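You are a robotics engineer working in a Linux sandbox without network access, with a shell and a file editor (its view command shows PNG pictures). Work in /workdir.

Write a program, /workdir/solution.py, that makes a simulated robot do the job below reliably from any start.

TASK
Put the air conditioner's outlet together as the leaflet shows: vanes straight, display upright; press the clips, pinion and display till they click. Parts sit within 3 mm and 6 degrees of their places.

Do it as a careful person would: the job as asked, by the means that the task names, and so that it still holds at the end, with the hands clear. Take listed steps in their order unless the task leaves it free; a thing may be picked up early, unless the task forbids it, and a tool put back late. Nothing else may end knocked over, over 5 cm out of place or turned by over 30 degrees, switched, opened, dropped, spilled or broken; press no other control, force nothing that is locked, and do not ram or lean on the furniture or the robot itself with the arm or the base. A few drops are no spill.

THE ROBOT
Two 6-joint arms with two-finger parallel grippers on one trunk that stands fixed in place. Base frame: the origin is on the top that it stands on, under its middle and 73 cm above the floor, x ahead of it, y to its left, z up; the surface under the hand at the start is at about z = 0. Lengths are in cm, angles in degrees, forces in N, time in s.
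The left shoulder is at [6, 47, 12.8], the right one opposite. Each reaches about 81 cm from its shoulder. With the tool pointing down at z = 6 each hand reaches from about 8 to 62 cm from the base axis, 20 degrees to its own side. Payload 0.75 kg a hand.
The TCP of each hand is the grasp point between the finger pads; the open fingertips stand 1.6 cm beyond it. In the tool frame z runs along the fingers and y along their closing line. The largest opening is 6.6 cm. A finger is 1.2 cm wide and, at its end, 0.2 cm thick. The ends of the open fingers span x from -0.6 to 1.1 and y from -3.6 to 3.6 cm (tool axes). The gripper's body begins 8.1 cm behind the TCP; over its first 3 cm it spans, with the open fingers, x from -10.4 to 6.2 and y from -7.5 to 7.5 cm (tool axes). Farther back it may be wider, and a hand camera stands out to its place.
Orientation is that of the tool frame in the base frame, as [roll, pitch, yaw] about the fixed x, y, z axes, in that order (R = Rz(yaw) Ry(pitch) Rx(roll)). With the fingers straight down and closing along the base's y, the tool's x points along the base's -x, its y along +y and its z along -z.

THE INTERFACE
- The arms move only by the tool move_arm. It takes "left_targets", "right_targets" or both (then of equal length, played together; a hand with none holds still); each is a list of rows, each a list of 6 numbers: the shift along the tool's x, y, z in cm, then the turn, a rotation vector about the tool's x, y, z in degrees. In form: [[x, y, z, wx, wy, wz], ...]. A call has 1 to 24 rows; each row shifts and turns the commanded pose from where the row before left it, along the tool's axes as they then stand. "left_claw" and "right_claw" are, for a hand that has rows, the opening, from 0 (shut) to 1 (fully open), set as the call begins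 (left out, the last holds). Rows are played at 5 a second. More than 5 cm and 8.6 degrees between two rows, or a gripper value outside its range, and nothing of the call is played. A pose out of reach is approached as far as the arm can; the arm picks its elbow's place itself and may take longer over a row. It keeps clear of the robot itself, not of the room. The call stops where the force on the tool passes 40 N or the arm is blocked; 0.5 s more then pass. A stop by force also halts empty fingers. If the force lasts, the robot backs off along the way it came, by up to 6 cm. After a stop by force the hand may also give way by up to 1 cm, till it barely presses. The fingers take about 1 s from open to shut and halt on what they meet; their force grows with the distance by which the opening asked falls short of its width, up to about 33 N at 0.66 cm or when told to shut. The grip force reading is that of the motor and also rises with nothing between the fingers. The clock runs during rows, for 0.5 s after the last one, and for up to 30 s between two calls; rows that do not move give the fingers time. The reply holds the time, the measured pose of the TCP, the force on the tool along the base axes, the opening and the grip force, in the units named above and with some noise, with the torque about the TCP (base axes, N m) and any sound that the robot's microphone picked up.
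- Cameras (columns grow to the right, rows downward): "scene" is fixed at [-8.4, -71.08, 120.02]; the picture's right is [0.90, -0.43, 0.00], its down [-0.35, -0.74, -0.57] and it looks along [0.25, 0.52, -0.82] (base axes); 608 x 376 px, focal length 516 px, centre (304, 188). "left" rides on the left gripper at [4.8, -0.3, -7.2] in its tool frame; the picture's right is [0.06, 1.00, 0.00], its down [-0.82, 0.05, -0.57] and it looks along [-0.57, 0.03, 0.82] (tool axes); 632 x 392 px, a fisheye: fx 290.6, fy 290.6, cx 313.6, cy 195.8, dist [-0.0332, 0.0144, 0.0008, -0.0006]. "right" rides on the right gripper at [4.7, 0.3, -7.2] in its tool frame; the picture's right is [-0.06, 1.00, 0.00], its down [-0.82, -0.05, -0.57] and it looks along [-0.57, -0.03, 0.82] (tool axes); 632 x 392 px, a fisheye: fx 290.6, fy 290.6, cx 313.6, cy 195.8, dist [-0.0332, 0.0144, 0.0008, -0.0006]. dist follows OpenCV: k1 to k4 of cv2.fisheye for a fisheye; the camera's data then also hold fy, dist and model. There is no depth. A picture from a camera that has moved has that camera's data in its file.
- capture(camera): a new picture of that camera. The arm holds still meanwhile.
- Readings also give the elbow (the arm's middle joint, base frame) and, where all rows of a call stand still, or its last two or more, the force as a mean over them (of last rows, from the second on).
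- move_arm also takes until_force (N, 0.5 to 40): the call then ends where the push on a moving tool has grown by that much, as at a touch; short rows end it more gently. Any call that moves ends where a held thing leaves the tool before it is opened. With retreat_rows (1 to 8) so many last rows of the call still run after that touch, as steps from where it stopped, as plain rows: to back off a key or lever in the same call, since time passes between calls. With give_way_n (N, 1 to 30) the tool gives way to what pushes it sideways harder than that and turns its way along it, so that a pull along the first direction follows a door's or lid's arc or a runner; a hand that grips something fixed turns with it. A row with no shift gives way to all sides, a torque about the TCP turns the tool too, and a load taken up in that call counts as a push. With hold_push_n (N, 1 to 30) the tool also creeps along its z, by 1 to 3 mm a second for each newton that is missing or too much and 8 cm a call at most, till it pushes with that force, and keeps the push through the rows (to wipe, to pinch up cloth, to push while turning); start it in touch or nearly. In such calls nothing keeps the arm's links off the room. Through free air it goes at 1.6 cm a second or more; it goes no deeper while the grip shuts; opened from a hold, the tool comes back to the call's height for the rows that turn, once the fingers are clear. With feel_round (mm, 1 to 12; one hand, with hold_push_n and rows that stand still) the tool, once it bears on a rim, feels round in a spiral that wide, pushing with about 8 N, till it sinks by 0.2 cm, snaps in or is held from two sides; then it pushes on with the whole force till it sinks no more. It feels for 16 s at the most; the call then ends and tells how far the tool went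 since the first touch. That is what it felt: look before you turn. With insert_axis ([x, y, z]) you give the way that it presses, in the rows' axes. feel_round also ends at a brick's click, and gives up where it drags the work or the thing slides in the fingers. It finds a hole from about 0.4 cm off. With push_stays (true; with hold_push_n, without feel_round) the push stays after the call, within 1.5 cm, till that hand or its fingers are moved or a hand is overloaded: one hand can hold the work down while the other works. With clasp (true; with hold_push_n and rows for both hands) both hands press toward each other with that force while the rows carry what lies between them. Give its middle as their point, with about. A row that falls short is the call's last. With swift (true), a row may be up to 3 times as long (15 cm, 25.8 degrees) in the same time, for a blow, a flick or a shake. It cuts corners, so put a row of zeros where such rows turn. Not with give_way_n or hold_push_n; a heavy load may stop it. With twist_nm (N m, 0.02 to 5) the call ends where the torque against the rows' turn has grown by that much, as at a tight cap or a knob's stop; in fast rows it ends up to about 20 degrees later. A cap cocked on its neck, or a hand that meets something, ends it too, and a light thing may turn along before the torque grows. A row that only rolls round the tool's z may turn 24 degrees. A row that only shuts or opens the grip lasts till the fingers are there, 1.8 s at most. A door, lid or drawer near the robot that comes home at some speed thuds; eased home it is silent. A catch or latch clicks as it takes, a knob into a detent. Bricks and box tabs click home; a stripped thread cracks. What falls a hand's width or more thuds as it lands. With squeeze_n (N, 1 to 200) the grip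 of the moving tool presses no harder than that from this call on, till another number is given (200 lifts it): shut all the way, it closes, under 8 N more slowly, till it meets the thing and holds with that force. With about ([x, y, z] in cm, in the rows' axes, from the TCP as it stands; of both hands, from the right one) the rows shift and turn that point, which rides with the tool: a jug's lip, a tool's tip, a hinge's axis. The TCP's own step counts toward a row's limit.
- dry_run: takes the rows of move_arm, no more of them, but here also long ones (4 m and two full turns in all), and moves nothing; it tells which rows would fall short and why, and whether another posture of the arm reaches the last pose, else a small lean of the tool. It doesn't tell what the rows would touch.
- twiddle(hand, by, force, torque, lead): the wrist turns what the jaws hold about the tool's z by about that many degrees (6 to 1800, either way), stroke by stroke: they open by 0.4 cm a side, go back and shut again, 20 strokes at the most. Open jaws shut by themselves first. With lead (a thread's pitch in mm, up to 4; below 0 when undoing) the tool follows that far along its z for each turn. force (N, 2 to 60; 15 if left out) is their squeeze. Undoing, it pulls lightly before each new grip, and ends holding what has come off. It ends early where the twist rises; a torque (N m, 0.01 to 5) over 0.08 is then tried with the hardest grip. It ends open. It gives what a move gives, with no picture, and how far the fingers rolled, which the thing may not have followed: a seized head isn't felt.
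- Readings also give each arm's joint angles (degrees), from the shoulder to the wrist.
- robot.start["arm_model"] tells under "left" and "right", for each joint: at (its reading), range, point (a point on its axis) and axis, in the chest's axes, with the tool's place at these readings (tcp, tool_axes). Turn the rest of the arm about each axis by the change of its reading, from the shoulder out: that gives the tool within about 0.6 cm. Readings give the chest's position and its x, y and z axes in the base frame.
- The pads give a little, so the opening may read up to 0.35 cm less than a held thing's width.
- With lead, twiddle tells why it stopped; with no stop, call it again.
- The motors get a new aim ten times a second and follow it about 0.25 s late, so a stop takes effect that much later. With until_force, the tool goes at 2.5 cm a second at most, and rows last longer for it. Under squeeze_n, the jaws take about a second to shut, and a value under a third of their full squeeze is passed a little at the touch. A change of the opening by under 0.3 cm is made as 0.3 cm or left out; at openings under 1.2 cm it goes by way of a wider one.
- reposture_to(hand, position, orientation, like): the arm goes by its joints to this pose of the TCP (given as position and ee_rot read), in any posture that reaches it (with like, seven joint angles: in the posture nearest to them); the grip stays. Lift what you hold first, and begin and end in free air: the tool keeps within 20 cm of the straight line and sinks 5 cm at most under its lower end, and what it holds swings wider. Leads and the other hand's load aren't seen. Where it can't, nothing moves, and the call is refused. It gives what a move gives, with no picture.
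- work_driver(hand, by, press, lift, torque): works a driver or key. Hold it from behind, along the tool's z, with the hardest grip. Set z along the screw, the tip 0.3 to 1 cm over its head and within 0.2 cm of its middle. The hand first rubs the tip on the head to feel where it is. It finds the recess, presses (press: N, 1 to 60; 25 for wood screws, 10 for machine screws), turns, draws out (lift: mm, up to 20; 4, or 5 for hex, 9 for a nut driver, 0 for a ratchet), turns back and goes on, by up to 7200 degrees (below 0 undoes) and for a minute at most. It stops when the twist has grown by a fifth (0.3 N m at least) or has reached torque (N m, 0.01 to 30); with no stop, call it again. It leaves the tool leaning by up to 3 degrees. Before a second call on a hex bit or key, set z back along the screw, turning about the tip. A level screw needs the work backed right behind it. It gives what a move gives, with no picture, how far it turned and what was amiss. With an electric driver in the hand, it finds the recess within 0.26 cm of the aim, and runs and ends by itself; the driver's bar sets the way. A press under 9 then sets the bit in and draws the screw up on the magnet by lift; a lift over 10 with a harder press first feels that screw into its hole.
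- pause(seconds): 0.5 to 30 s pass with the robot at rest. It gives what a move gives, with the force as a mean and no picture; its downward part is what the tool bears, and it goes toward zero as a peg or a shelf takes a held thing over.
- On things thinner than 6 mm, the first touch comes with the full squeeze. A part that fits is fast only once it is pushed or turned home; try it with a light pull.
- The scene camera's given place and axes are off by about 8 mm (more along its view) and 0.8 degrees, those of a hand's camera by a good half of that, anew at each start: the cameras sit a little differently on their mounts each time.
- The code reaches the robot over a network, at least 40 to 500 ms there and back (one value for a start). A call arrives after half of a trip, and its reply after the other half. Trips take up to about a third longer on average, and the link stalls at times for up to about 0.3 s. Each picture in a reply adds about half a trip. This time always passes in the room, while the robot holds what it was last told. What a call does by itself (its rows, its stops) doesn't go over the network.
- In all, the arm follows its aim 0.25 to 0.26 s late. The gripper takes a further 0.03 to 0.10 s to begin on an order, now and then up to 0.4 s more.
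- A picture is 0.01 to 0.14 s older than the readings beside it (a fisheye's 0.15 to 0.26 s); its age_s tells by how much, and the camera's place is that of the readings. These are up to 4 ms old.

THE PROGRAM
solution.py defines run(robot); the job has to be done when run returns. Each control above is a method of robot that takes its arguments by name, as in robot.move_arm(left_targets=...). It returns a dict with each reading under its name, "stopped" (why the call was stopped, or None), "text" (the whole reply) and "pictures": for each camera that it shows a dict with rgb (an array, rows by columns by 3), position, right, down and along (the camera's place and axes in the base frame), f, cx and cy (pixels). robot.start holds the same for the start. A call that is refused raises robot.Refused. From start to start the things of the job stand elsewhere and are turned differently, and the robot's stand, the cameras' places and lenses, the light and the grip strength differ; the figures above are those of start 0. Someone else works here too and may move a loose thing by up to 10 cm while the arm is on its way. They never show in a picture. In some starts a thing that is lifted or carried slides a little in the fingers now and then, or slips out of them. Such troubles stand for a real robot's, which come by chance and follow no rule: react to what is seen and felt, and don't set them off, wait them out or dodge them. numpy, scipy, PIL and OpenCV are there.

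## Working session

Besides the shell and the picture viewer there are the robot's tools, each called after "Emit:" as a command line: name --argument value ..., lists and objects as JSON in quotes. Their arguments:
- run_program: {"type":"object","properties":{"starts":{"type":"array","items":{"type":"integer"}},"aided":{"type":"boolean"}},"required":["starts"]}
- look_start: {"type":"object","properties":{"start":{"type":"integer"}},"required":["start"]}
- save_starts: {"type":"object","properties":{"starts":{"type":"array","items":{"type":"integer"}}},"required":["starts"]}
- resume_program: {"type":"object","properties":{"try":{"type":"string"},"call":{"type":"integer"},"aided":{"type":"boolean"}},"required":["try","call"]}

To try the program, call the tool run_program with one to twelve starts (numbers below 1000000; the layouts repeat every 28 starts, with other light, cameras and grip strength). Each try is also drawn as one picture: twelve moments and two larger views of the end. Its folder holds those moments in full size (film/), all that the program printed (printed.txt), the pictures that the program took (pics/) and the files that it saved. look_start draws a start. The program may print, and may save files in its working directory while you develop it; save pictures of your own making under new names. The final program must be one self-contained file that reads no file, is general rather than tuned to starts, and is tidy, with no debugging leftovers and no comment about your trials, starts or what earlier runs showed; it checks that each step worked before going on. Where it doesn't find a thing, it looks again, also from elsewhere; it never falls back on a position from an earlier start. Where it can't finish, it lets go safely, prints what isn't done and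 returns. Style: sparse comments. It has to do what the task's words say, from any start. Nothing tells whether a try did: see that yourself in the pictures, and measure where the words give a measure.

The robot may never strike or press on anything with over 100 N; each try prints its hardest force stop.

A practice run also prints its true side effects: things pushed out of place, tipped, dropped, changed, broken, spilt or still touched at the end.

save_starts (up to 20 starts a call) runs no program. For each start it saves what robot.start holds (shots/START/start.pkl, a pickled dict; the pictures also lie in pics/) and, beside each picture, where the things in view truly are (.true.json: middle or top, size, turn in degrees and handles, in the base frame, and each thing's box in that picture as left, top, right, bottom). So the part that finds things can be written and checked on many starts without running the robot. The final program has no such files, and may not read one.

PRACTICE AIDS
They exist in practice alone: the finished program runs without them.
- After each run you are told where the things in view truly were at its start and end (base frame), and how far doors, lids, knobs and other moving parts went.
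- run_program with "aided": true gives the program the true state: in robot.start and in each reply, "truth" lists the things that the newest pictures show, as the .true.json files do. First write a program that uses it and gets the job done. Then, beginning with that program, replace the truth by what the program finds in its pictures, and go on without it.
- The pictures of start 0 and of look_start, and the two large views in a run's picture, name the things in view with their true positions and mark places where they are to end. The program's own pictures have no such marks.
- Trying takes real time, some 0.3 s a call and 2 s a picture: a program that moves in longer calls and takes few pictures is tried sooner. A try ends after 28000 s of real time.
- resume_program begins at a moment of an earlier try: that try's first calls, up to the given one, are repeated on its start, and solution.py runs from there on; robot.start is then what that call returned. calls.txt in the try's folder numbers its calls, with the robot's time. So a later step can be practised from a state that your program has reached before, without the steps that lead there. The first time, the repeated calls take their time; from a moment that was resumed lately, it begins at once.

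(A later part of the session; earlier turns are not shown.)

View /workdir/tmp/m.png

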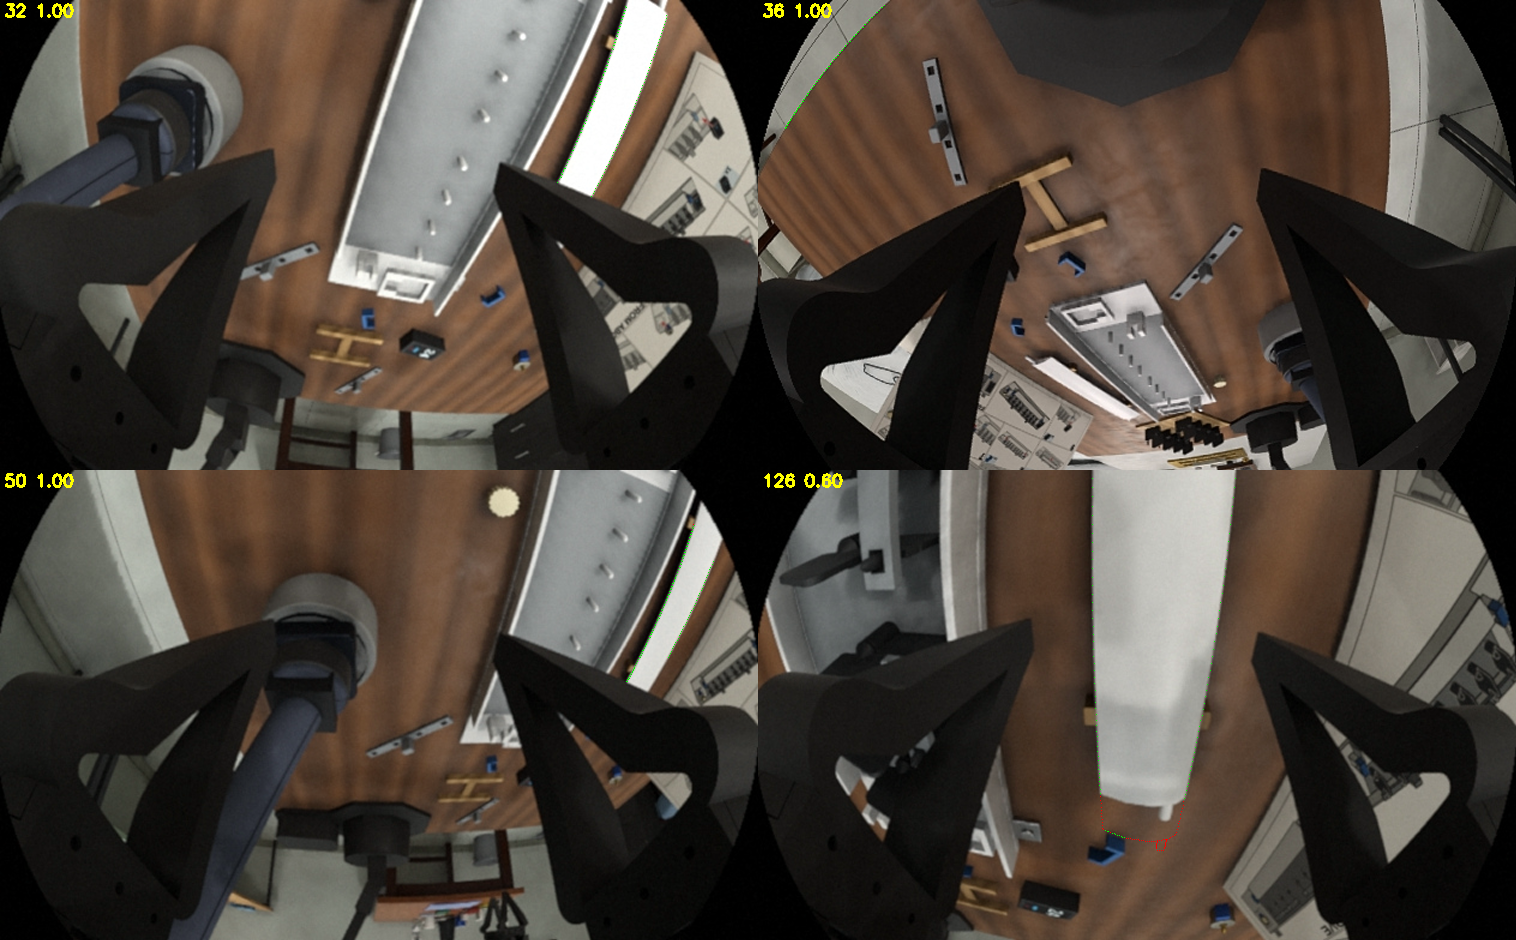

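```bash
cd /workdir; grep -v "  cmd\|steer\|> rise" runs/026_start55/log.txt | sed -n '/PLAN pinion/,/PLAN display/p' | uniq -c | cut -c6-150 | head -50; grep -v "steer\|> rise" runs/026_start55/log.txt | sed -n '/PLAN pinion/,/PLAN display/p' | sed -n '/> insert/,$p' | cut -c1-110 | head -42;  for s in 39 44 58 60; do echo == $s; grep "PLAN\|not allowed\|## the" runs/026_start$s/log.txt | uniq -c | grep -B2 -A1 "## the.*arm" | cut -c6-140; done
```

```text
 1 PLAN pinion t2120 c1263 right from [ 31.4 -44.1   0.8] lean (0, 0) w 2.16 -> [ 30.9 -20.1   2.9] lean (0, 0) slop 0 up 0 SEAT
 1 [155 r c1266]
 1      check PINION 0.92 sup 0.98 shown 1.00 [ 0.   -0.08  0.    0.02 -0.   -0.07] [ 31.45 -44.16   0.84]
 1      fingers 3.96 -> 3.99 f 0 moved [-0.4 -0.4 -0.5]
 1      fingers 0.00 -> 2.06 f 33 moved [-0.8 -0.3 -1.4]
 1 [156 r c1280]
 1      grip 0.67 of 0.67 [ 0.01 -0.01 -0.   -0.15 -0.2   0.01] w 2.06
 1    > insert
 1 [157 r c1283 H 0.81 d[0.02 0.43 0.1 ]]
 1      grip 0.70 of 0.65 [ 0.   -0.    0.   -0.01 -0.05  0.  ] w 2.06
 1 [158 r c1289 H 0.69 d[-0.18  0.03 -0.22]]
 1      grip 0.44 of 0.55 0.57 [ 0.   -0.    0.   -0.   -0.03  0.  ] w 2.06
 1 [159 r c1308 H 0.75 d[-0.07 -0.08 -0.28]]
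 1      grip 0.54 of 0.60 0.64 [ 0.   -0.    0.   -0.   -0.06 -0.  ] w 2.06
 1 [160 r c1327 H 0.72 d[-0.13 -0.15 -0.11]]
 1      grip 0.40 of 0.52 0.52 [ 0.   -0.    0.   -0.   -0.03  0.  ] w 2.06
 1 [161 r c1344 H 0.81 d[-0.06 -0.26 -0.4 ]]
 1      grip 0.56 of 0.58 0.71 [ 0.   -0.    0.   -0.   -0.05  0.  ] w 2.06
 1 [162 r c1360 H 0.73 d[-0.14  0.03 -0.07]]
 1      grip 0.61 of 0.63 [ 0.    0.    0.    0.   -0.05 -0.  ] w 2.06
 1 [163 r c1380 H 0.71 d[-0.08 -0.07 -0.17]]
 1      grip 0.46 of 0.55 0.58 [-0.  0. -0.  0. -0.  0.] w 2.06
 1 [164 r c1396 H 0.82 d[-0.1  -0.18 -0.23]]
 1      grip 0.58 of 0.57 [-0.   -0.   -0.   -0.   -0.01 -0.  ] w 2.06
 1 [165 r c1415 H 0.73 d[-0.05  0.   -0.09]]
 1      grip 0.48 of 0.53 0.53 [-0.    0.   -0.    0.    0.01 -0.  ] w 2.06
 1 ## the pinion would not go in
 1    > take_stock
 1 [166 r c1427 H 0.84 d[-0.09 -0.27 -0.09]]
 1      grip 0.67 of 0.67 [ 0.01 -0.01 -0.   -0.13 -0.11  0.01] w 2.06
 1 PLAN pinion t2346 c1427 right from [ 37.6 -28.7   6.2] lean (0, 0) w 2.16 -> [ 30.9 -20.1   2.9] lean (0, 0) slop 0 up 0 SEAT
 1    > insert
 1 [167 r c1430 H 0.75 d[ 0.05 -0.06  0.55]]
 1      grip 0.67 of 0.68 [-0.   -0.   -0.   -0.01  0.02  0.  ] w 2.06
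 1 [168 r c1435 H 0.69 d[-0.12 -0.06 -0.23]]
 1      grip 0.70 of 0.67 [-0.   -0.   -0.   -0.01  0.03  0.  ] w 2.06
 1    > press
 1    REPLY right None ['heard: snap']
 1    > let_go
 1      fingers 3.16 -> 3.15 f 0 moved [-1.1 -1.5 -1.2]
 1      fingers 6.60 -> 6.55 f 0 moved [0.4 0.6 0.9]
 1 PLAN display t2385 c1454 right from [ 47.  -43.3   1.1] lean (0, 0) w 3.20 -> [12. -0.  0.] lean (0, 0) slop 0 up 0 
   > insert
[157 r c1283 H 0.81 d[0.02 0.43 0.1 ]]
     grip 0.70 of 0.65 [ 0.   -0.    0.   -0.01 -0.05  0.  ] w 2.06
        cmd  -0.8  -1.0  -3.0 | off   0.4  -0.5   3.4    0.1   0.2  -0.0 | F   1.1   1.1   4.7 b 4.1 push -0.2
        cmd  -0.3   0.3  -3.0 | off   0.3  -1.5   1.2    0.0  -0.1  -0.2 | F   1.8  -0.1   5.1 b 4.5 push 0.3
        cmd  -0.2   1.1  -1.7 | off  -0.6  -1.3  -1.2    0.0  -0.1  -0.2 | F   1.7  -0.4   4.9 b 4.3 push 0.0
[158 r c1289 H 0.69 d[-0.18  0.03 -0.22]]
     grip 0.44 of 0.55 0.57 [ 0.   -0.    0.   -0.   -0.03  0.  ] w 2.06
        cmd   0.5   0.8  -1.5 | off  -0.1  -0.5   3.9    0.1  -0.1  -0.2 | F   1.9  -0.3   4.8 b 4.2 push -0.0
        cmd   0.0   0.3  -1.5 | off  -1.0  -0.1   0.9   -0.3   0.2  -0.0 | F  -2.6  -0.7   2.6 b 1.9 push -2.3
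        cmd   0.7   0.1  -1.4 | off  -0.4   0.1  -1.5   -0.2  -0.1   0.2 | F   2.6  -0.2   3.7 b 3.5 push -0.7
        cmd   0.3  -0.1  -1.5 | off  -0.6   0.7   4.2   -0.2  -0.0   0.2 | F  -4.3  -0.3   1.0 b 0.9 push -3.3
        cmd   0.4  -0.5  -1.5 | off  -0.1   1.2   3.6   -0.1   0.0   0.2 | F  -1.2  -0.3   7.0 b 5.9 push 1.7
        cmd   0.1  -0.9  -1.5 | off   0.3   1.4   3.6    0.1  -0.0   0.3 | F  -1.1   0.4   9.3 b 8.2 push 4.0
        cmd  -0.2  -1.0  -1.5 | off   0.7   1.1   3.7    0.1  -0.1   0.3 | F  -4.3   0.4   9.6 b 8.6 push 4.4
        cmd  -0.5  -0.8  -1.5 | off   0.8   1.2   3.6    0.2  -0.1   0.3 | F  -1.4   0.7  13.8 b 12.7 push 8.5
        cmd   0.0   0.0   4.2 | off   0.7   1.1   3.6    0.2  -0.1   0.2 | F  -2.9   0.5   5.6 b 5.9 push 1.7
        cmd   0.0   0.0   1.5 | off   0.6   1.2   3.7    0.2  -0.0   0.2 | F  -2.7   0.8   3.1 b 3.6 push -0.6
        cmd  -0.2  -0.4  -3.0 | off   0.1   0.7   7.4    0.2   0.1   0.1 | F  -0.9  -0.4  -4.2 b -4.2 push -8.
        cmd  -0.1  -0.5  -3.0 | off   2.5  -0.7   7.6    0.4  -0.6  -0.1 | F   1.9  -0.1   0.4 b -0.2 push -4.
        cmd  -1.8   0.5  -3.0 | off   2.8  -0.0   7.1    0.6  -0.6  -0.1 | F   1.6  -0.5   2.0 b 2.9 push -1.3
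        cmd  -2.0   0.0  -3.0 | off   2.0  -0.0   5.5    0.4  -0.4  -0.1 | F   1.1  -0.4   4.0 b 4.3 push 0.1
        cmd  -1.4   0.0  -3.0 | off  -0.4  -0.0   1.9    0.1  -0.1  -0.2 | F   1.0   0.0   4.8 b 4.1 push -0.1
        cmd   0.3   0.0  -2.4 | off  -0.9  -0.0  -1.3   -0.1   0.1   0.1 | F  -0.6   0.0   2.9 b 2.5 push -1.7
[159 r c1308 H 0.75 d[-0.07 -0.08 -0.28]]
     grip 0.54 of 0.60 0.64 [ 0.   -0.    0.   -0.   -0.06 -0.  ] w 2.06
        cmd   0.7   0.0  -1.5 | off  -0.9   0.1   3.2   -0.2   0.2   0.2 | F  -2.9   0.2   3.1 b 1.6 push -2.5
        cmd   0.6  -0.1  -1.5 | off  -1.0  -0.1   1.6   -0.3   0.3   0.1 | F  -5.6  -0.3   2.5 b 0.6 push -3.6
        cmd   0.7   0.1  -1.5 | off   2.7   0.1   0.3    0.3  -0.2   0.1 | F   2.5  -0.1   3.1 b 2.6 push -1.6
        cmd  -1.9  -0.1  -1.5 | off   0.8   0.0   5.2    0.1  -0.0  -0.1 | F   3.9   0.2   2.9 b 3.1 push -1.1
        cmd  -0.5  -0.0  -1.5 | off   0.6   0.1   4.9    0.1  -0.0  -0.1 | F  -1.2   0.2   3.5 b 2.9 push -1.3
        cmd  -0.4  -0.1  -1.5 | off  -0.2   0.1   3.8    0.1   0.0  -0.2 | F   2.8   0.3   4.2 b 3.9 push -0.2
        cmd   0.1  -0.0  -1.5 | off  -0.1   0.1   3.5    0.1  -0.0  -0.1 | F   4.0   0.2   7.9 b 7.9 push 3.7
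        cmd   0.1  -0.1  -1.5 | off  -0.0   0.0   3.6   -0.1  -0.3   0.2 | F  -2.8   0.3   7.9 b 7.5 push 3.3
        cmd   0.0  -0.0  -1.5 | off   0.1   0.0   3.6   -0.0  -0.3   0.2 | F  -0.8  -0.0  13.4 b 12.6 push 8.4
        cmd   0.0   0.0   4.2 | off  -0.2   0.2   3.7   -0.1  -0.2   0.2 | F  -6.9   0.2   4.7 b 4.4 push 0.2
        cmd   0.4  -1.3  -3.0 | off   2.4   0.9   7.7    0.4  -0.3   0.1 | F   9.9   0.7  -1.9 b -1.2 push -5.
        cmd  -1.7  -0.6  -3.0 | off   1.7  -0.0   5.2    0.5  -0.5   0.1 | F  11.1   0.7  -0.6 b 0.3 push -3.9
        cmd  -1.2   0.0  -3.0 | off   0.7   0.2   5.1    0.4  -0.3  -0.2 | F   1.6   0.4  -0.3 b 0.8 push -3.3
        cmd  -0.5  -0.1  -3.0 | off   0.8   0.2   4.6    0.4  -0.4  -0.2 | F   2.2   0.3   3.2 b 2.8 push -1.3
        cmd  -0.6  -0.1  -3.0 | off  -0.2   0.1   1.7    0.1  -0.0  -0.1 | F  -1.3  -0.2   2.7 b 2.4 push -1.8
        cmd   0.1  -0.0  -2.2 | off   0.4  -0.1  -0.3   -0.0  -0.0  -0.1 | F   0.2   0.1   4.4 b 3.5 push -0.7
== 39
 1 PLAN pinion t2222 c1267 right from [ 40.6 -26.3   0.8] lean (0, 0) w 2.16 -> [ 29.6 -20.6   2.9] lean (0, 0) slop 0 up 0 SEAT
 1 PLAN display t2294 c1312 right from [  5.4 -15.4   1.1] lean (-5, 0) w 3.20 -> [12. -0.  0.] lean (-5, 0) slop 0 up 0 
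 1 ## the right arm has no free way
 1 PLAN display t2345 c1336 right from [  9.9 -16.3   5.8] lean (0, 0) w 3.20 -> [12. -0.  0.] lean (-5, 0) slop 0 up 0 
== 44
 1 PLAN vane 5 t1165 c830 left from [17.4 36.5  3.6] lean (0, 0) w 0.24 -> [29.1 -4.4  0.8] lean (0, 0) slop 0 up 0 SEAT
16      not allowed left [16.9 36.2  7.8]
 1 ## the left arm has no free way
 1 PLAN vane 5 t1169 c831 left from [17.4 36.5  3.6] lean (0, 0) w 0.24 -> [29.1 -4.4  0.8] lean (0, 0) slop 0 up 0 SEAT
14      not allowed left [16.6 35.8  7.8]
 1 ## the left arm has no free way
 1 PLAN vane 5 t1169 c831 left from [17.4 36.5  3.6] lean (-20, 0) w 0.24 -> [25.1 28.3  0.8] lean (-20, 0) slop 0 up 0 peg
14      not allowed left [17.1 36.4  7.7]
 1 ## the left arm has no free way
 1 PLAN vane 5 t1169 c831 left from [17.4 36.5  3.6] lean (20, 0) w 0.24 -> [25.2 24.1  0.8] lean (20, 0) slop 0 up 0 peg
== 58
 1 PLAN vane 6 t1363 c723 left from [18.4 36.5  3.6] lean (0, 0) w 0.24 -> [28.6 -4.6  0.8] lean (0, 0) slop 0 up 0 peg
16      not allowed left [17.7 36.3  7.8]
 1 ## the left arm has no free way
 1 PLAN vane 6 t1373 c724 left from [18.4 36.5  3.6] lean (0, 0) w 0.24 -> [28.6 -4.6  0.8] lean (0, 0) slop 0 up 0 peg
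14      not allowed left [17.3 35.8  7.8]
 1 ## the left arm has no free way
 1 PLAN vane 6 t1373 c724 left from [18.4 36.5  3.6] lean (20, 0) w 0.24 -> [28.6 -4.6  0.8] lean (20, 0) slop 0 up 0 peg
 1      not allowed left [17.1 36.2  5.1]
 1 ## the left arm would meet the robot
 1 PLAN vane 6 t1403 c728 left from [18.3 36.4  3.7] lean (-20, 0) w 0.24 -> [12.1  0.8 -0. ] lean (-20, 0) slop 0 up 0 
== 60
 1 PLAN vane 5 t1050 c660 left from [28.7 44.5  3.5] lean (0, 0) w 0.24 -> [23.8  0.5  0.8] lean (0, 0) slop 0 up 0 SEAT
 1 PLAN left link bar t1142 c721 right from [  9.3 -17.2   1.3] lean (0, 1) w 0.90 -> [9.5 6.  0. ] lean (0, 0) slop 0 up 0 
 1 ## the right arm has no free way
 1 PLAN left link bar t1179 c745 right from [  9.8 -21.9   6.3] lean (-1, 0) w 0.90 -> [9.5 6.  0. ] lean (0, 0) slop 0 up 0 
 1 ## the right arm has no free way
 1 PLAN left link bar t1185 c748 right from [  9.8 -21.9   6.3] lean (-1, 0) w 0.90 -> [10.5 -0.   0. ] lean (0, 0) slop 0 up 0 
 1 ## the right arm has no free way
 1 PLAN left link bar t1191 c751 right from [  9.9 -21.8   6.3] lean (-1, 0) w 0.90 -> [10.5 -0.   0. ] lean (0, 0) slop 0 up 0 
 1 ## the right arm has no free way
 1 PLAN left link bar t1197 c754 right from [  9.9 -21.7   6.3] lean (-1, 0) w 0.90 -> [9.5 6.  0. ] lean (0, 0) slop 0 up 0 
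 1 ## the right arm has no free way
 1 PLAN left link bar t1203 c757 right from [  9.9 -21.6   6.3] lean (-1, 0) w 0.90 -> [ 9.5 -9.   0. ] lean (0, 0) slop 0 up 0 
```

```bash
cd /workdir && ls && wc -l src/*.py debug.py dev.py && cat src/a_geometry.py src/b_parts.py
```

```text
build.py
debug.py
dev.py
ed.py
kin.py
lib0.py
pics
runs
shots
solution.py
src
src_v1
src_v2
src_v3
start0
tmp
tools_m.py
   257 src/a_geometry.py
   179 src/b_parts.py
   217 src/c_vision.py
   189 src/d_find.py
   276 src/e_arm.py
   228 src/f_bench.py
   145 src/g_scout.py
   125 src/h_plan.py
   189 src/i_hands.py
   127 src/j_job.py
    96 debug.py
   138 dev.py
  2166 total
from collections import namedtuple
from contextlib import suppress
from functools import cached_property, lru_cache
from itertools import product

import cv2
import numpy as np
from scipy.linalg import block_diag
from scipy.spatial import ConvexHull
from scipy.spatial.transform import Rotation

X, Y, Z = np.eye(3)
norm = np.linalg.norm


# ---------------------------------------------------------------- poses (4 x 4, cm, degrees)

def move(x, y=None, z=None):
    T = np.eye(4)
    T[:3, 3] = x if y is None else (x, y, z)
    return T


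def turn(axis, degrees, about=(0, 0, 0)):
    T = np.eye(4)
    T[:3, :3] = Rotation.from_rotvec(np.asarray(axis, float) * degrees, degrees=True).as_matrix()
    T[:3, 3] = about - T[:3, :3] @ about
    return T


def inv(T):
    out = np.eye(4)
    out[:3, :3] = T[:3, :3].T
    out[:3, 3] = -T[:3, :3].T @ T[:3, 3]
    return out


def apply(T, points):
    return np.asarray(points, float) @ T[:3, :3].T + T[:3, 3]


def rotvec(R):
    return Rotation.from_matrix(R[:3, :3]).as_rotvec(degrees=True)


def nudge(v, about):
    """The motion that shifts the point `about` by v[:3] and turns round it by v[3:]."""
    return move(v[:3]) @ turn(v[3:], 1, np.asarray(about, float))


def nudges(v, about):
    out = np.tile(np.eye(4), (len(v), 1, 1))
    out[:, :3, :3] = Rotation.from_rotvec(v[:, 3:], degrees=True).as_matrix()
    out[:, :3, 3] = v[:, :3] + about - (out[:, :3, :3] @ np.asarray(about)[..., None])[..., 0]
    return out


def swivel(a, b):
    """The least turn that takes direction a to direction b."""
    axis = np.cross(a, b)
    return turn(unit(axis if norm(axis) > 1e-6 else np.cross(a, (.6, .8, 0) if abs(a[2]) > .1 else Z)), angle(a, b))


def gap(A, B, about=None):
    """The six numbers v for which nudge(v, about) @ A is B."""
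    about = A[:3, 3] if about is None else about
    D = B @ inv(A)
    return np.r_[apply(D, about) - about, rotvec(D)]


def dot(a, b):
    return sum(a[..., i] * b[..., i] for i in range(a.shape[-1]))


def unit(v):
    v = np.asarray(v, float)
    return v / (norm(v, axis=-1, keepdims=True) + 1e-12)


def wrap(degrees, period=360):
    return (degrees + period / 2) % period - period / 2


def heading(v):
    return np.degrees(np.arctan2(v[1], v[0]))


def angle(a, b):
    return np.degrees(np.arccos(np.clip(unit(a) @ unit(b), -1, 1)))


# ---------------------------------------------------------------- shapes made of convex solids

class Solid:
    """The convex hull of two matching rings of corners."""

    def __init__(self, ring0, ring1, colour, round_=False):
        a, b = np.asarray(ring0, float), np.asarray(ring1, float)
        n = len(a)
        self.corners = np.vstack([a, b])
        self.centre = (self.corners.min(0) + self.corners.max(0)) / 2
        self.radius = norm(self.corners - self.centre, axis=1).max()
        self.colour, self.round = np.asarray(colour, float), round_
        a2, b2 = np.roll(a, -1, 0), np.roll(b, -1, 0)
        normals = unit(np.vstack([np.cross(b2 - a, b - a2), np.cross(a, a2).sum(0), np.cross(b, b2).sum(0)]))
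        anchors = np.vstack([(a + a2 + b + b2) / 4, a.mean(0), b.mean(0)])
        normals *= np.sign(((anchors - self.corners.mean(0)) * normals).sum(1))[:, None]
        self.normals, self.offsets = normals, (normals * anchors).sum(1)
        self.edges = []
        for i in range(n):
            self.edges += [(a[i], a2[i], i, n, False), (b[i], b2[i], i, n + 1, False)]
            bend = angle(normals[i], normals[(i - 1) % n])
            self.edges.append((a[i], b[i], i, (i - 1) % n, round_ and bend < 50))

    def moved(self, T):
        return Solid(*np.split(apply(T, self.corners), 2), self.colour, self.round)

    def distance(self, points):
        return (self.normals @ points.T - self.offsets[:, None]).max(0)


def prism(outline, lo, hi, colour, axis=2, round_=False):
    outline = np.asarray(outline, float)
    return Solid(np.insert(outline, axis, lo, 1), np.insert(outline, axis, hi, 1), colour, round_)


def box(x0, x1, y0, y1, z0, z1, colour):
    return prism([(x0, y0), (x1, y0), (x1, y1), (x0, y1)], z0, z1, colour)


def rod(u, v, r0, lo, hi, colour, r1=None, axis=2, sides=16):
    t = np.arange(sides) * 2 * np.pi / sides
    ring = np.c_[np.cos(t), np.sin(t)] * (1 + 1.6 / sides ** 2)
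    r1 = r0 if r1 is None else r1
    return Solid(np.insert((u, v) + r0 * ring, axis, lo, 1), np.insert((u, v) + r1 * ring, axis, hi, 1), colour, True)


class Shape:
    def __init__(self, solids, spacing=0.12, counts=None, rough=0.0):
        self.solids, self.rough = solids, rough
        self.corners = np.vstack([s.corners for s in solids])
        self.lo, self.hi = self.corners.min(0), self.corners.max(0)
        self.centre, self.radius = (self.lo + self.hi) / 2, norm(self.hi - self.lo) / 2
        self.centres = np.array([s.centre for s in solids])
        self.radii = np.array([s.radius for s in solids])
        edges = [(a, b, s.normals[i], s.normals[j], soft) for s in solids for a, b, i, j, soft in s.edges]
        a, b, n1, n2, soft = (np.array(column) for column in zip(*edges))
        length = norm(b - a, axis=1)
        if counts is None:
            counts = np.maximum(1, np.round(np.minimum(length, 2 + (length - 2) / 3) / spacing)).astype(int)
        self.counts = counts
        e = np.repeat(np.arange(len(a)), counts)
        t = np.concatenate([(np.arange(c) + .5) / c for c in counts])
        self.points = a[e] + t[:, None] * (b - a)[e]
        self.tangents, self.n1, self.n2, self.soft = unit(b - a)[e], n1[e], n2[e], soft[e]
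        self.outer = self.distance(self.points) > -.01

    def distance(self, points):
        return np.min([s.distance(points) for s in self.solids], axis=0)

    @cached_property
    def skin(self):
        """Points spread over the surface, with their normals, their colours and the area each stands for."""
        rng, found = np.random.default_rng(0), []
        hulls = [ConvexHull(s.corners) for s in self.solids]
        shares = np.array([h.area for h in hulls]) ** .7
        for solid, hull, share in zip(self.solids, hulls, shares / shares.sum()):
            facets, n = hull.points[hull.simplices], int(900 * share) + 1
            areas = norm(np.cross(facets[:, 1] - facets[:, 0], facets[:, 2] - facets[:, 0]), axis=1)
            i = np.searchsorted(areas.cumsum() / areas.sum(), (np.arange(n) + .5) / n)
            points = (rng.dirichlet((1, 1, 1), n)[..., None] * facets[i]).sum(1)
            found.append(np.c_[points, hull.equations[i, :3], np.tile([*solid.colour, hull.area / n], (n, 1))])
        found = rng.permutation(np.vstack(found))
        found = found[self.distance(found[:, :3] + .005 * found[:, 3:6]) > 0]
        return found[:, :3], found[:, 3:6], found[:, 6:9], found[:, 9]

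    @cached_property
    def stances(self):
        """The poses in which it can lie on a table, and how likely each is."""
        volumes = [ConvexHull(s.corners).volume for s in self.solids]
        middle = np.average([s.corners.mean(0) for s in self.solids], 0, volumes)
        planes = ConvexHull(self.corners).equations
        poses, odds = [], []
        for plane in np.unique(planes.round(5), axis=0):
            height = -plane[:3] @ middle - plane[3]
            if (planes @ [*(middle + height * plane[:3]), 1]).max() < 1e-3:
                poses.append(move(0, 0, height) @ swivel(plane[:3], -Z) @ move(-middle))
                odds.append(ConvexHull(apply(poses[-1], self.corners)[self.corners @ plane[:3] + plane[3] > -.02, :2]).volume)
        return np.array(poses), np.sqrt(odds) / np.sqrt(odds).sum()


class Body:
    def __init__(self, shape, pose):
        self.shape, self.pose = shape, pose

    @property
    def middle(self):
        return apply(self.pose, self.shape.centre)

    def distance(self, points, reach=3.0):
        """Signed distance of points from the body, capped at `reach`."""
        local = apply(inv(self.pose), points)
        out = np.full(len(local), reach)
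        near = np.flatnonzero(((local > self.shape.lo - reach) & (local < self.shape.hi + reach)).all(1))
        if len(near):
            out[near] = np.minimum(reach, self.shape.distance(local[near]))
        return out


def clearance(ours, theirs, reach=2.0):
    """The least distance between two sets of bodies, capped at `reach`."""
    least = reach
    for a in ours:
        for b in theirs:
            if norm(a.middle - b.middle) < a.shape.radius + b.shape.radius + reach:
                for one, other in ((a, b), (b, a)):
                    least = min(least, one.distance(apply(other.pose, other.shape.points[::2]), reach).min())
    return least


def lowest(bodies):
    return min(apply(b.pose, b.shape.corners)[:, 2].min() for b in bodies)


def cast(origin, rays, bodies):
    """For each ray: how far it gets, the index of the body hit (-1: the table) and the colour seen."""
    depth = np.where(rays[:, 2] < -1e-3, -origin[2] / np.minimum(rays[:, 2], -1e-3), 1e3)
    which = np.full(len(rays), -1)
    colour = np.tile(TABLE, (len(rays), 1))
    for k, body in enumerate(bodies):
        shape, back = body.shape, inv(body.pose)
        o, d = apply(back, origin), rays @ back[:3, :3].T
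        c = shape.centre - o
        near = np.flatnonzero(c @ c - np.maximum(d @ c, 0) ** 2 < shape.radius ** 2)
        if not len(near):
            continue
        c = shape.centres - o
        close = c @ d[near].T > np.sqrt(np.maximum(dot(c, c) - shape.radii ** 2, 0))[:, None]
        close[dot(c, c) < shape.radii ** 2] = True
        for j in np.flatnonzero(close.any(1)):
            solid, i = shape.solids[j], near[close[j]]
            slope = solid.normals @ d[i].T + 1e-12
            t = (solid.offsets - solid.normals @ o)[:, None] / slope
            entry = np.where(slope < 0, t, -1e9)
            first = entry.max(0)
            hit = (first < np.where(slope > 0, t, 1e9).min(0)) & (first > 0) & (first < depth[i])
            i = i[hit]
            depth[i], which[i] = first[hit], k
            colour[i] = shaded(solid.colour, solid.normals @ body.pose[2, :3])[entry[:, hit].argmax(0)]
    return depth, which, colour


def shaded(colour, up):
    return colour * (.55 + .45 * np.maximum(up, -.4))[..., None]


TABLE = np.array([105., 78, 60])


# ---------------------------------------------------------------- the parts
# Housing axes: x toward its tall wall, y toward the display, z up. Each part's axes are parallel to
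# these when it is in its place.

WHITE, FLOOR, GREY, BLACK = (200, 200, 200), (130, 132, 136), (130, 132, 136), (43, 40, 36)
BLUE, WOOD, CREAM, BRASS = (76, 113, 163), (185, 150, 98), (202, 190, 161), (143, 110, 54)
DECK = .8
PEG_X, PEG_TOP = 1.38, 2.49
PEG_Y = [12.75, 9.25, 5.75, 2.25, -2.25, -5.75, -9.25, -12.75]
POST_X, POST_Y, POST_TOP = -3.22, 15.1, 3.8
SLOT, RIM = 2.6, 1.59
CRANK = 3.0
MOTOR_AT, DISPLAY_AT = (2.58, -18.06), (1.78, 18.06)


def housing_shape():
    s = [box(-6.42, 6.42, -20.2, 20.2, 0, DECK, WHITE), box(-6.03, 6.02, -14.3, 14.3, DECK, DECK + .01, FLOOR),
         box(6.02, 6.42, -20.2, 20.2, DECK, 2.89, WHITE), box(-6.42, -6.03, -14.38, 14.38, DECK, 2.76, WHITE)]
    s += [rod(PEG_X, y, .215, DECK, PEG_TOP, WHITE, sides=10) for y in PEG_Y]
    for side in (-1, 1):
        y0, y1 = side * POST_Y - .58, side * POST_Y + .58
        s += [box(POST_X - .99, POST_X + .99, y0, y1, DECK, SLOT, WHITE),
              box(POST_X - .99, POST_X - .41, y0, y1, SLOT, POST_TOP, WHITE),
              box(POST_X + .41, POST_X + .99, y0, y1, SLOT, POST_TOP, WHITE),
              box(6.42, 8.35, side * 17 - 1.2, side * 17 + 1.2, 0, .5, (170, 170, 176))]
    (x, y), (u, v) = DISPLAY_AT, MOTOR_AT
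    rims = [(x - 3.19, x - 2.85, y - 1.97, y + 1.97), (x + 2.85, x + 3.19, y - 1.97, y + 1.97),
            (x - 2.85, x + 2.85, y - 1.97, y - 1.63), (x - 2.85, x + 2.85, y + 1.63, y + 1.97),
            (u - 3.41, u - 2.9, v - 1.96, v + 1.96), (u + 1.45, u + 1.96, v - 1.96, v + 1.96),
            (u - 2.9, u + 1.45, v - 1.96, v - 1.45), (u - 2.9, u + 1.45, v + 1.45, v + 1.96),
            (u - 2.9, u - 1.45, v - 1.45, v - .8), (u - 2.9, u - 1.45, v + .8, v + 1.45)]
    return Shape(s + [box(*rim, DECK, RIM, WHITE) for rim in rims])


def vane_shape():
    blade = [(-1.38, 2.25), (1.77, 2.25), (1.77, 5.15), (1.43, 5.48), (-1.04, 4.87), (-1.38, 4.53)]
    return Shape([rod(0, 0, .64, 0, 2.07, BLACK), rod(0, 0, .64, 2.07, 2.56, BLACK, .13),
                  prism(blade, -.118, .118, BLACK, axis=1), box(.3, 3.77, -.118, .118, 0, 2.98, BLACK),
                  rod(CRANK, 0, .49, 2.98, 3.18, BLACK, sides=12), rod(CRANK, 0, .205, 3.18, 4.12, BLACK, sides=8),
                  rod(CRANK, 0, .205, 4.12, 4.36, BLACK, .05, sides=8)])


def bar_shape():
    ends = [-6.2] + [(i - 1.5) * 3.5 + k * .33 for i in range(4) for k in (-1, 1)] + [6.2]
    s = [box(-.65, -.33, -6.2, 6.2, 0, .4, GREY), box(.33, .65, -6.2, 6.2, 0, .4, GREY)]
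    s += [box(-.33, .33, a, b, 0, .4, GREY) for a, b in zip(ends[::2], ends[1::2])]
    return Shape(s + [box(-.45, .45, -.64, .64, .4, 2.4, GREY)])


def flap_shape():
    section = [(-3.69, -.24), (-3.69, -.15), (-2.4, .4), (-.8, .66), (.2, .5), (.8, .08), (.8, -.2), (-1, -.35)]
    return Shape([prism(section, -14.13, 14.13, WHITE, axis=1, round_=True),
                  rod(0, 0, .28, -16, -14.1, WHITE, axis=1, sides=12), rod(0, 0, .28, 14.1, 16, WHITE, axis=1, sides=12)])


def clip_shape():
    return Shape([box(-1.35, 1.35, -.6, .6, 1.06, 1.5, BLUE), box(-1.35, -1.07, -.6, .6, 0, 1.06, BLUE),
                  box(1.07, 1.35, -.6, .6, 0, 1.06, BLUE)], .07)


def motor_shape():
    return Shape([rod(0, 0, 1.4, 0, 1.89, (71, 48, 30), sides=24), rod(0, 0, 1.4, 1.89, 1.9, (152, 147, 132), sides=24),
                  box(-2.21, -1.1, -.75, .75, 0, 1.67, (42, 64, 116)), rod(0, 0, .45, 1.9, 2.1, BRASS),
                  rod(0, 0, .25, 2.1, 2.9, BRASS, sides=12)])


def pinion_shape():
    return Shape([rod(0, 0, .65, 0, .86, CREAM), rod(0, 0, 1.07, .86, 1.7, CREAM, sides=24)], rough=.04)


def display_shape():
    return Shape([box(-2.8, 2.8, -1.6, 1.6, 0, 2.2, (46, 46, 46)), box(-2.32, 2.32, -1.3, 1.3, 2.2, 2.21, (34, 34, 36)),
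                  box(-1.39, -1.0, -.54, .54, 2.21, 2.22, (95, 166, 194))])


@lru_cache(40)
def fingers_shape(opening):
    """Both fingers in tool axes; only their straight front part is matched with pictures."""
    def ring(side, x0, x1, y0, y1, z):
        return [(x, side * (opening / 2 + y), z) for x, y in ((x0, y0), (x1, y0), (x1, y1), (x0, y1))]

    s = []
    for side in (-1, 1):
        rings = [ring(side, -.19, .81, 0, .15, TIP), ring(side, -1.83, 1.72, .45, 2.21, -3),
                 ring(side, -2.8, 2.7, .6, 2.7, -4.8), ring(side, -2.4, 2.3, .6, 2.7, -8.1)]
        s += [Solid(a, b, (34, 34, 34)) for a, b in zip(rings, rings[1:])]
    shape = Shape(s, .06)
    shape.outer &= shape.points[:, 2] > -2.2
    return shape


TIP = 1.62
PAD = np.array([.31, 0, TIP])
HOUSING, VANE, BAR, FLAP = housing_shape(), vane_shape(), bar_shape(), flap_shape()
CLIP, MOTOR, PINION, DISPLAY = clip_shape(), motor_shape(), pinion_shape(), display_shape()
TRAY = Shape([box(-2.78, 13.53, -8.58, 8.58, 0, .8, WOOD)])
TRAY_PEGS = [move(8.8 * row, 4.2 * (i - 1.5), .8) for row in (0, 1) for i in range(4)]
FULL_TRAY = Shape(TRAY.solids + [s.moved(T) for T in TRAY_PEGS for s in VANE.solids[:4]], .3)
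BAR_REST = Shape([box(-4.5, 4.5, -4, -3, 0, 1.2, WOOD), box(-4.5, 4.5, 3, 4, 0, 1.2, WOOD), box(-.7, .7, -3, 3, 0, .45, WOOD)])
FLAP_REST = Shape([box(-4.25, .95, y - .5, y + .5, 0, 1.1, WOOD) for y in (-9, 9)])
LEAFLET = Shape([prism([(0, 0), (12, 27.5), (13, 0)], -20.7, 20.7, (230, 222, 210), axis=1),
                 box(13, 25, -20.7, 20.7, 0, .2, WHITE)], .7)
PALM = Shape([box(-2.4, 2.4, -7.5, 7.5, -11.1, -8.1, BLACK), box(-10.4, 6.2, -3.5, 3.5, -14, -8.1, BLACK),
              box(3.8, 6, -1.5, 1.5, -8.1, -7, BLACK), box(-5, 5, -5, 5, -23, -11.1, BLACK)], .7)
POLE = Shape([rod(0, 0, 4.6, 0, 4.5, BLACK), rod(0, 0, 2.4, 4.5, 60, BLACK)], .7)
ARM_BASE = Shape([rod(0, 0, 10.2, 0, 1, BLACK), rod(0, 0, 6.6, 1, 9.5, BLACK), rod(0, 0, 4.8, 9.5, 18, BLACK)], .7)


PITCHES = np.arange(-180, 180, 5)
Grasps = namedtuple('Grasps', 'poses widths costs fitting')


class Kind:
    """A sort of part: how it is first found lying, which turns leave it alike, and where it can be pinched.

    A pinch is a point, a closing axis, a width and a cost. The first `fitting` of them serve to put it in its place,
    which guides it over the last `entry` cm. It may be let go on the table `slop` degrees off its stance.
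    """

    def __init__(self, name, shape, usual, twins, pinches, entry, fitting=1, prop=0, slop=15, clicks=False):
        self.name, self.shape, self.twins, self.pinches = name, shape, [np.eye(4), *twins], pinches
        self.usual = np.array(usual), np.ones(len(usual)) / len(usual)
        self.entry, self.fitting, self.prop, self.slop, self.clicks = entry, fitting, prop, slop, clicks

    @cached_property
    def grasps(self):
        """Poses of the tool on the part, for each pinch from all round its closing axis."""
        found = []
        for (i, (point, axis, width, cost)), sign, shallow in product(enumerate(self.pinches), (1, -1), (0, .3, .6)):
            down = -Z if abs(axis[2]) < .5 else X
            fingers = fingers_shape(round(width + .15, 2))
            probes = fingers.points[fingers.points[:, 2] > -3][::5]
            for pitch in PITCHES:
                G = np.eye(4)
                G[:3, :3] = turn(axis, pitch)[:3, :3] @ np.c_[np.cross(sign * axis, down), sign * axis, down]
                G[:3, 3] = point - G[:3, :3] @ (PAD + (shallow - .5) * Z)
                free = self.shape.distance(apply(G, probes)).min() > -.03
                found.append((G, width, cost + 5 * shallow if free else np.inf, i < self.fitting and abs(pitch) <= 30))
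        return Grasps(*map(np.array, zip(*found)))


UPRIGHT, HALF_TURN = [np.eye(4)], [turn(Z, 180)]
VANES = Kind('vane', VANE, UPRIGHT, [],
             [((.1, 0, 3.8), Y, .24, 0), ((.2, 0, 4), X, 3.15, 3), ((0, 0, 2.6), Z, 5.2, 5)], 1.69, slop=0)
BARS = Kind('link bar', BAR, UPRIGHT * 2 + [turn(Y, 96)], HALF_TURN,
            [((0, 0, 1.45), X, .9, 0), ((0, 0, 1.45), Y, 1.28, 1)], 1.18, fitting=2, prop=8, slop=25)
FLAPS = Kind('flap', FLAP, UPRIGHT, [], [((-1.445, y, -.15), X, 4.49, abs(y) / 3) for y in (0, -3, 3)], 1.08, fitting=3, prop=3)
CLIPS = Kind('clip', CLIP, [turn(X, 90)], HALF_TURN,
             [((0, 0, .95), X, 2.7, 0), ((0, 0, 1.2), Y, 1.2, 2)] + [((x, 0, .75), Z, 1.5, 4) for x in (-1.18, 1.18)],
             .96, clicks=True)
MOTORS = Kind('motor', MOTOR, UPRIGHT, [], [((0, 0, 1.55), apply(turn(Z, a), Y), 2.8, abs(a) / 20) for a in (0, -30, 30)]
              + [((-.4, 0, 1.2), X, 3.61, 3)], .79, fitting=3)
PINIONS = Kind('pinion', PINION, UPRIGHT, [turn(Z, a) for a in range(30, 360, 30)],
               [((0, 0, 1.25), apply(turn(Z, a), Y), 2.16, 0) for a in range(0, 180, 30)], .8, fitting=6, clicks=True)
DISPLAYS = Kind('display', DISPLAY, UPRIGHT, [], [((0, 0, 1.6), Y, 3.2, 0), ((0, 0, 1.6), X, 5.6, 3)], .79, clicks=True)

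Seat = namedtuple('Seat', 'name kind at')
VANE_SEATS = [Seat('vane %d' % (i + 1), VANES, (PEG_X, y, DECK)) for i, y in enumerate(PEG_Y)]
SEATS = [*VANE_SEATS,
         Seat('left link bar', BARS, (PEG_X + CRANK, 7.5, DECK + 3.18)),
         Seat('right link bar', BARS, (PEG_X + CRANK, -7.5, DECK + 3.18)),
         Seat('flap', FLAPS, (POST_X, 0, SLOT + .4)),
         Seat('left clip', CLIPS, (POST_X, POST_Y, POST_TOP - .96)),
         Seat('right clip', CLIPS, (POST_X, -POST_Y, POST_TOP - .96)),
         Seat('motor', MOTORS, (*MOTOR_AT, DECK)),
         Seat('pinion', PINIONS, (*MOTOR_AT, DECK + 2.1)),
         Seat('display', DISPLAYS, (*DISPLAY_AT, DECK))]


class Part(Body):
    def __init__(self, kind):
        super().__init__(kind.shape, None)
        self.kind, self.seat, self.lost_at = kind, None, None
        self.handled = self.fallen = self.faint = self.offered = self.clicked = False

    def lose(self, where):
        self.pose, self.seat, self.lost_at, self.fallen = None, None, where * (1, 1, 0), True
```

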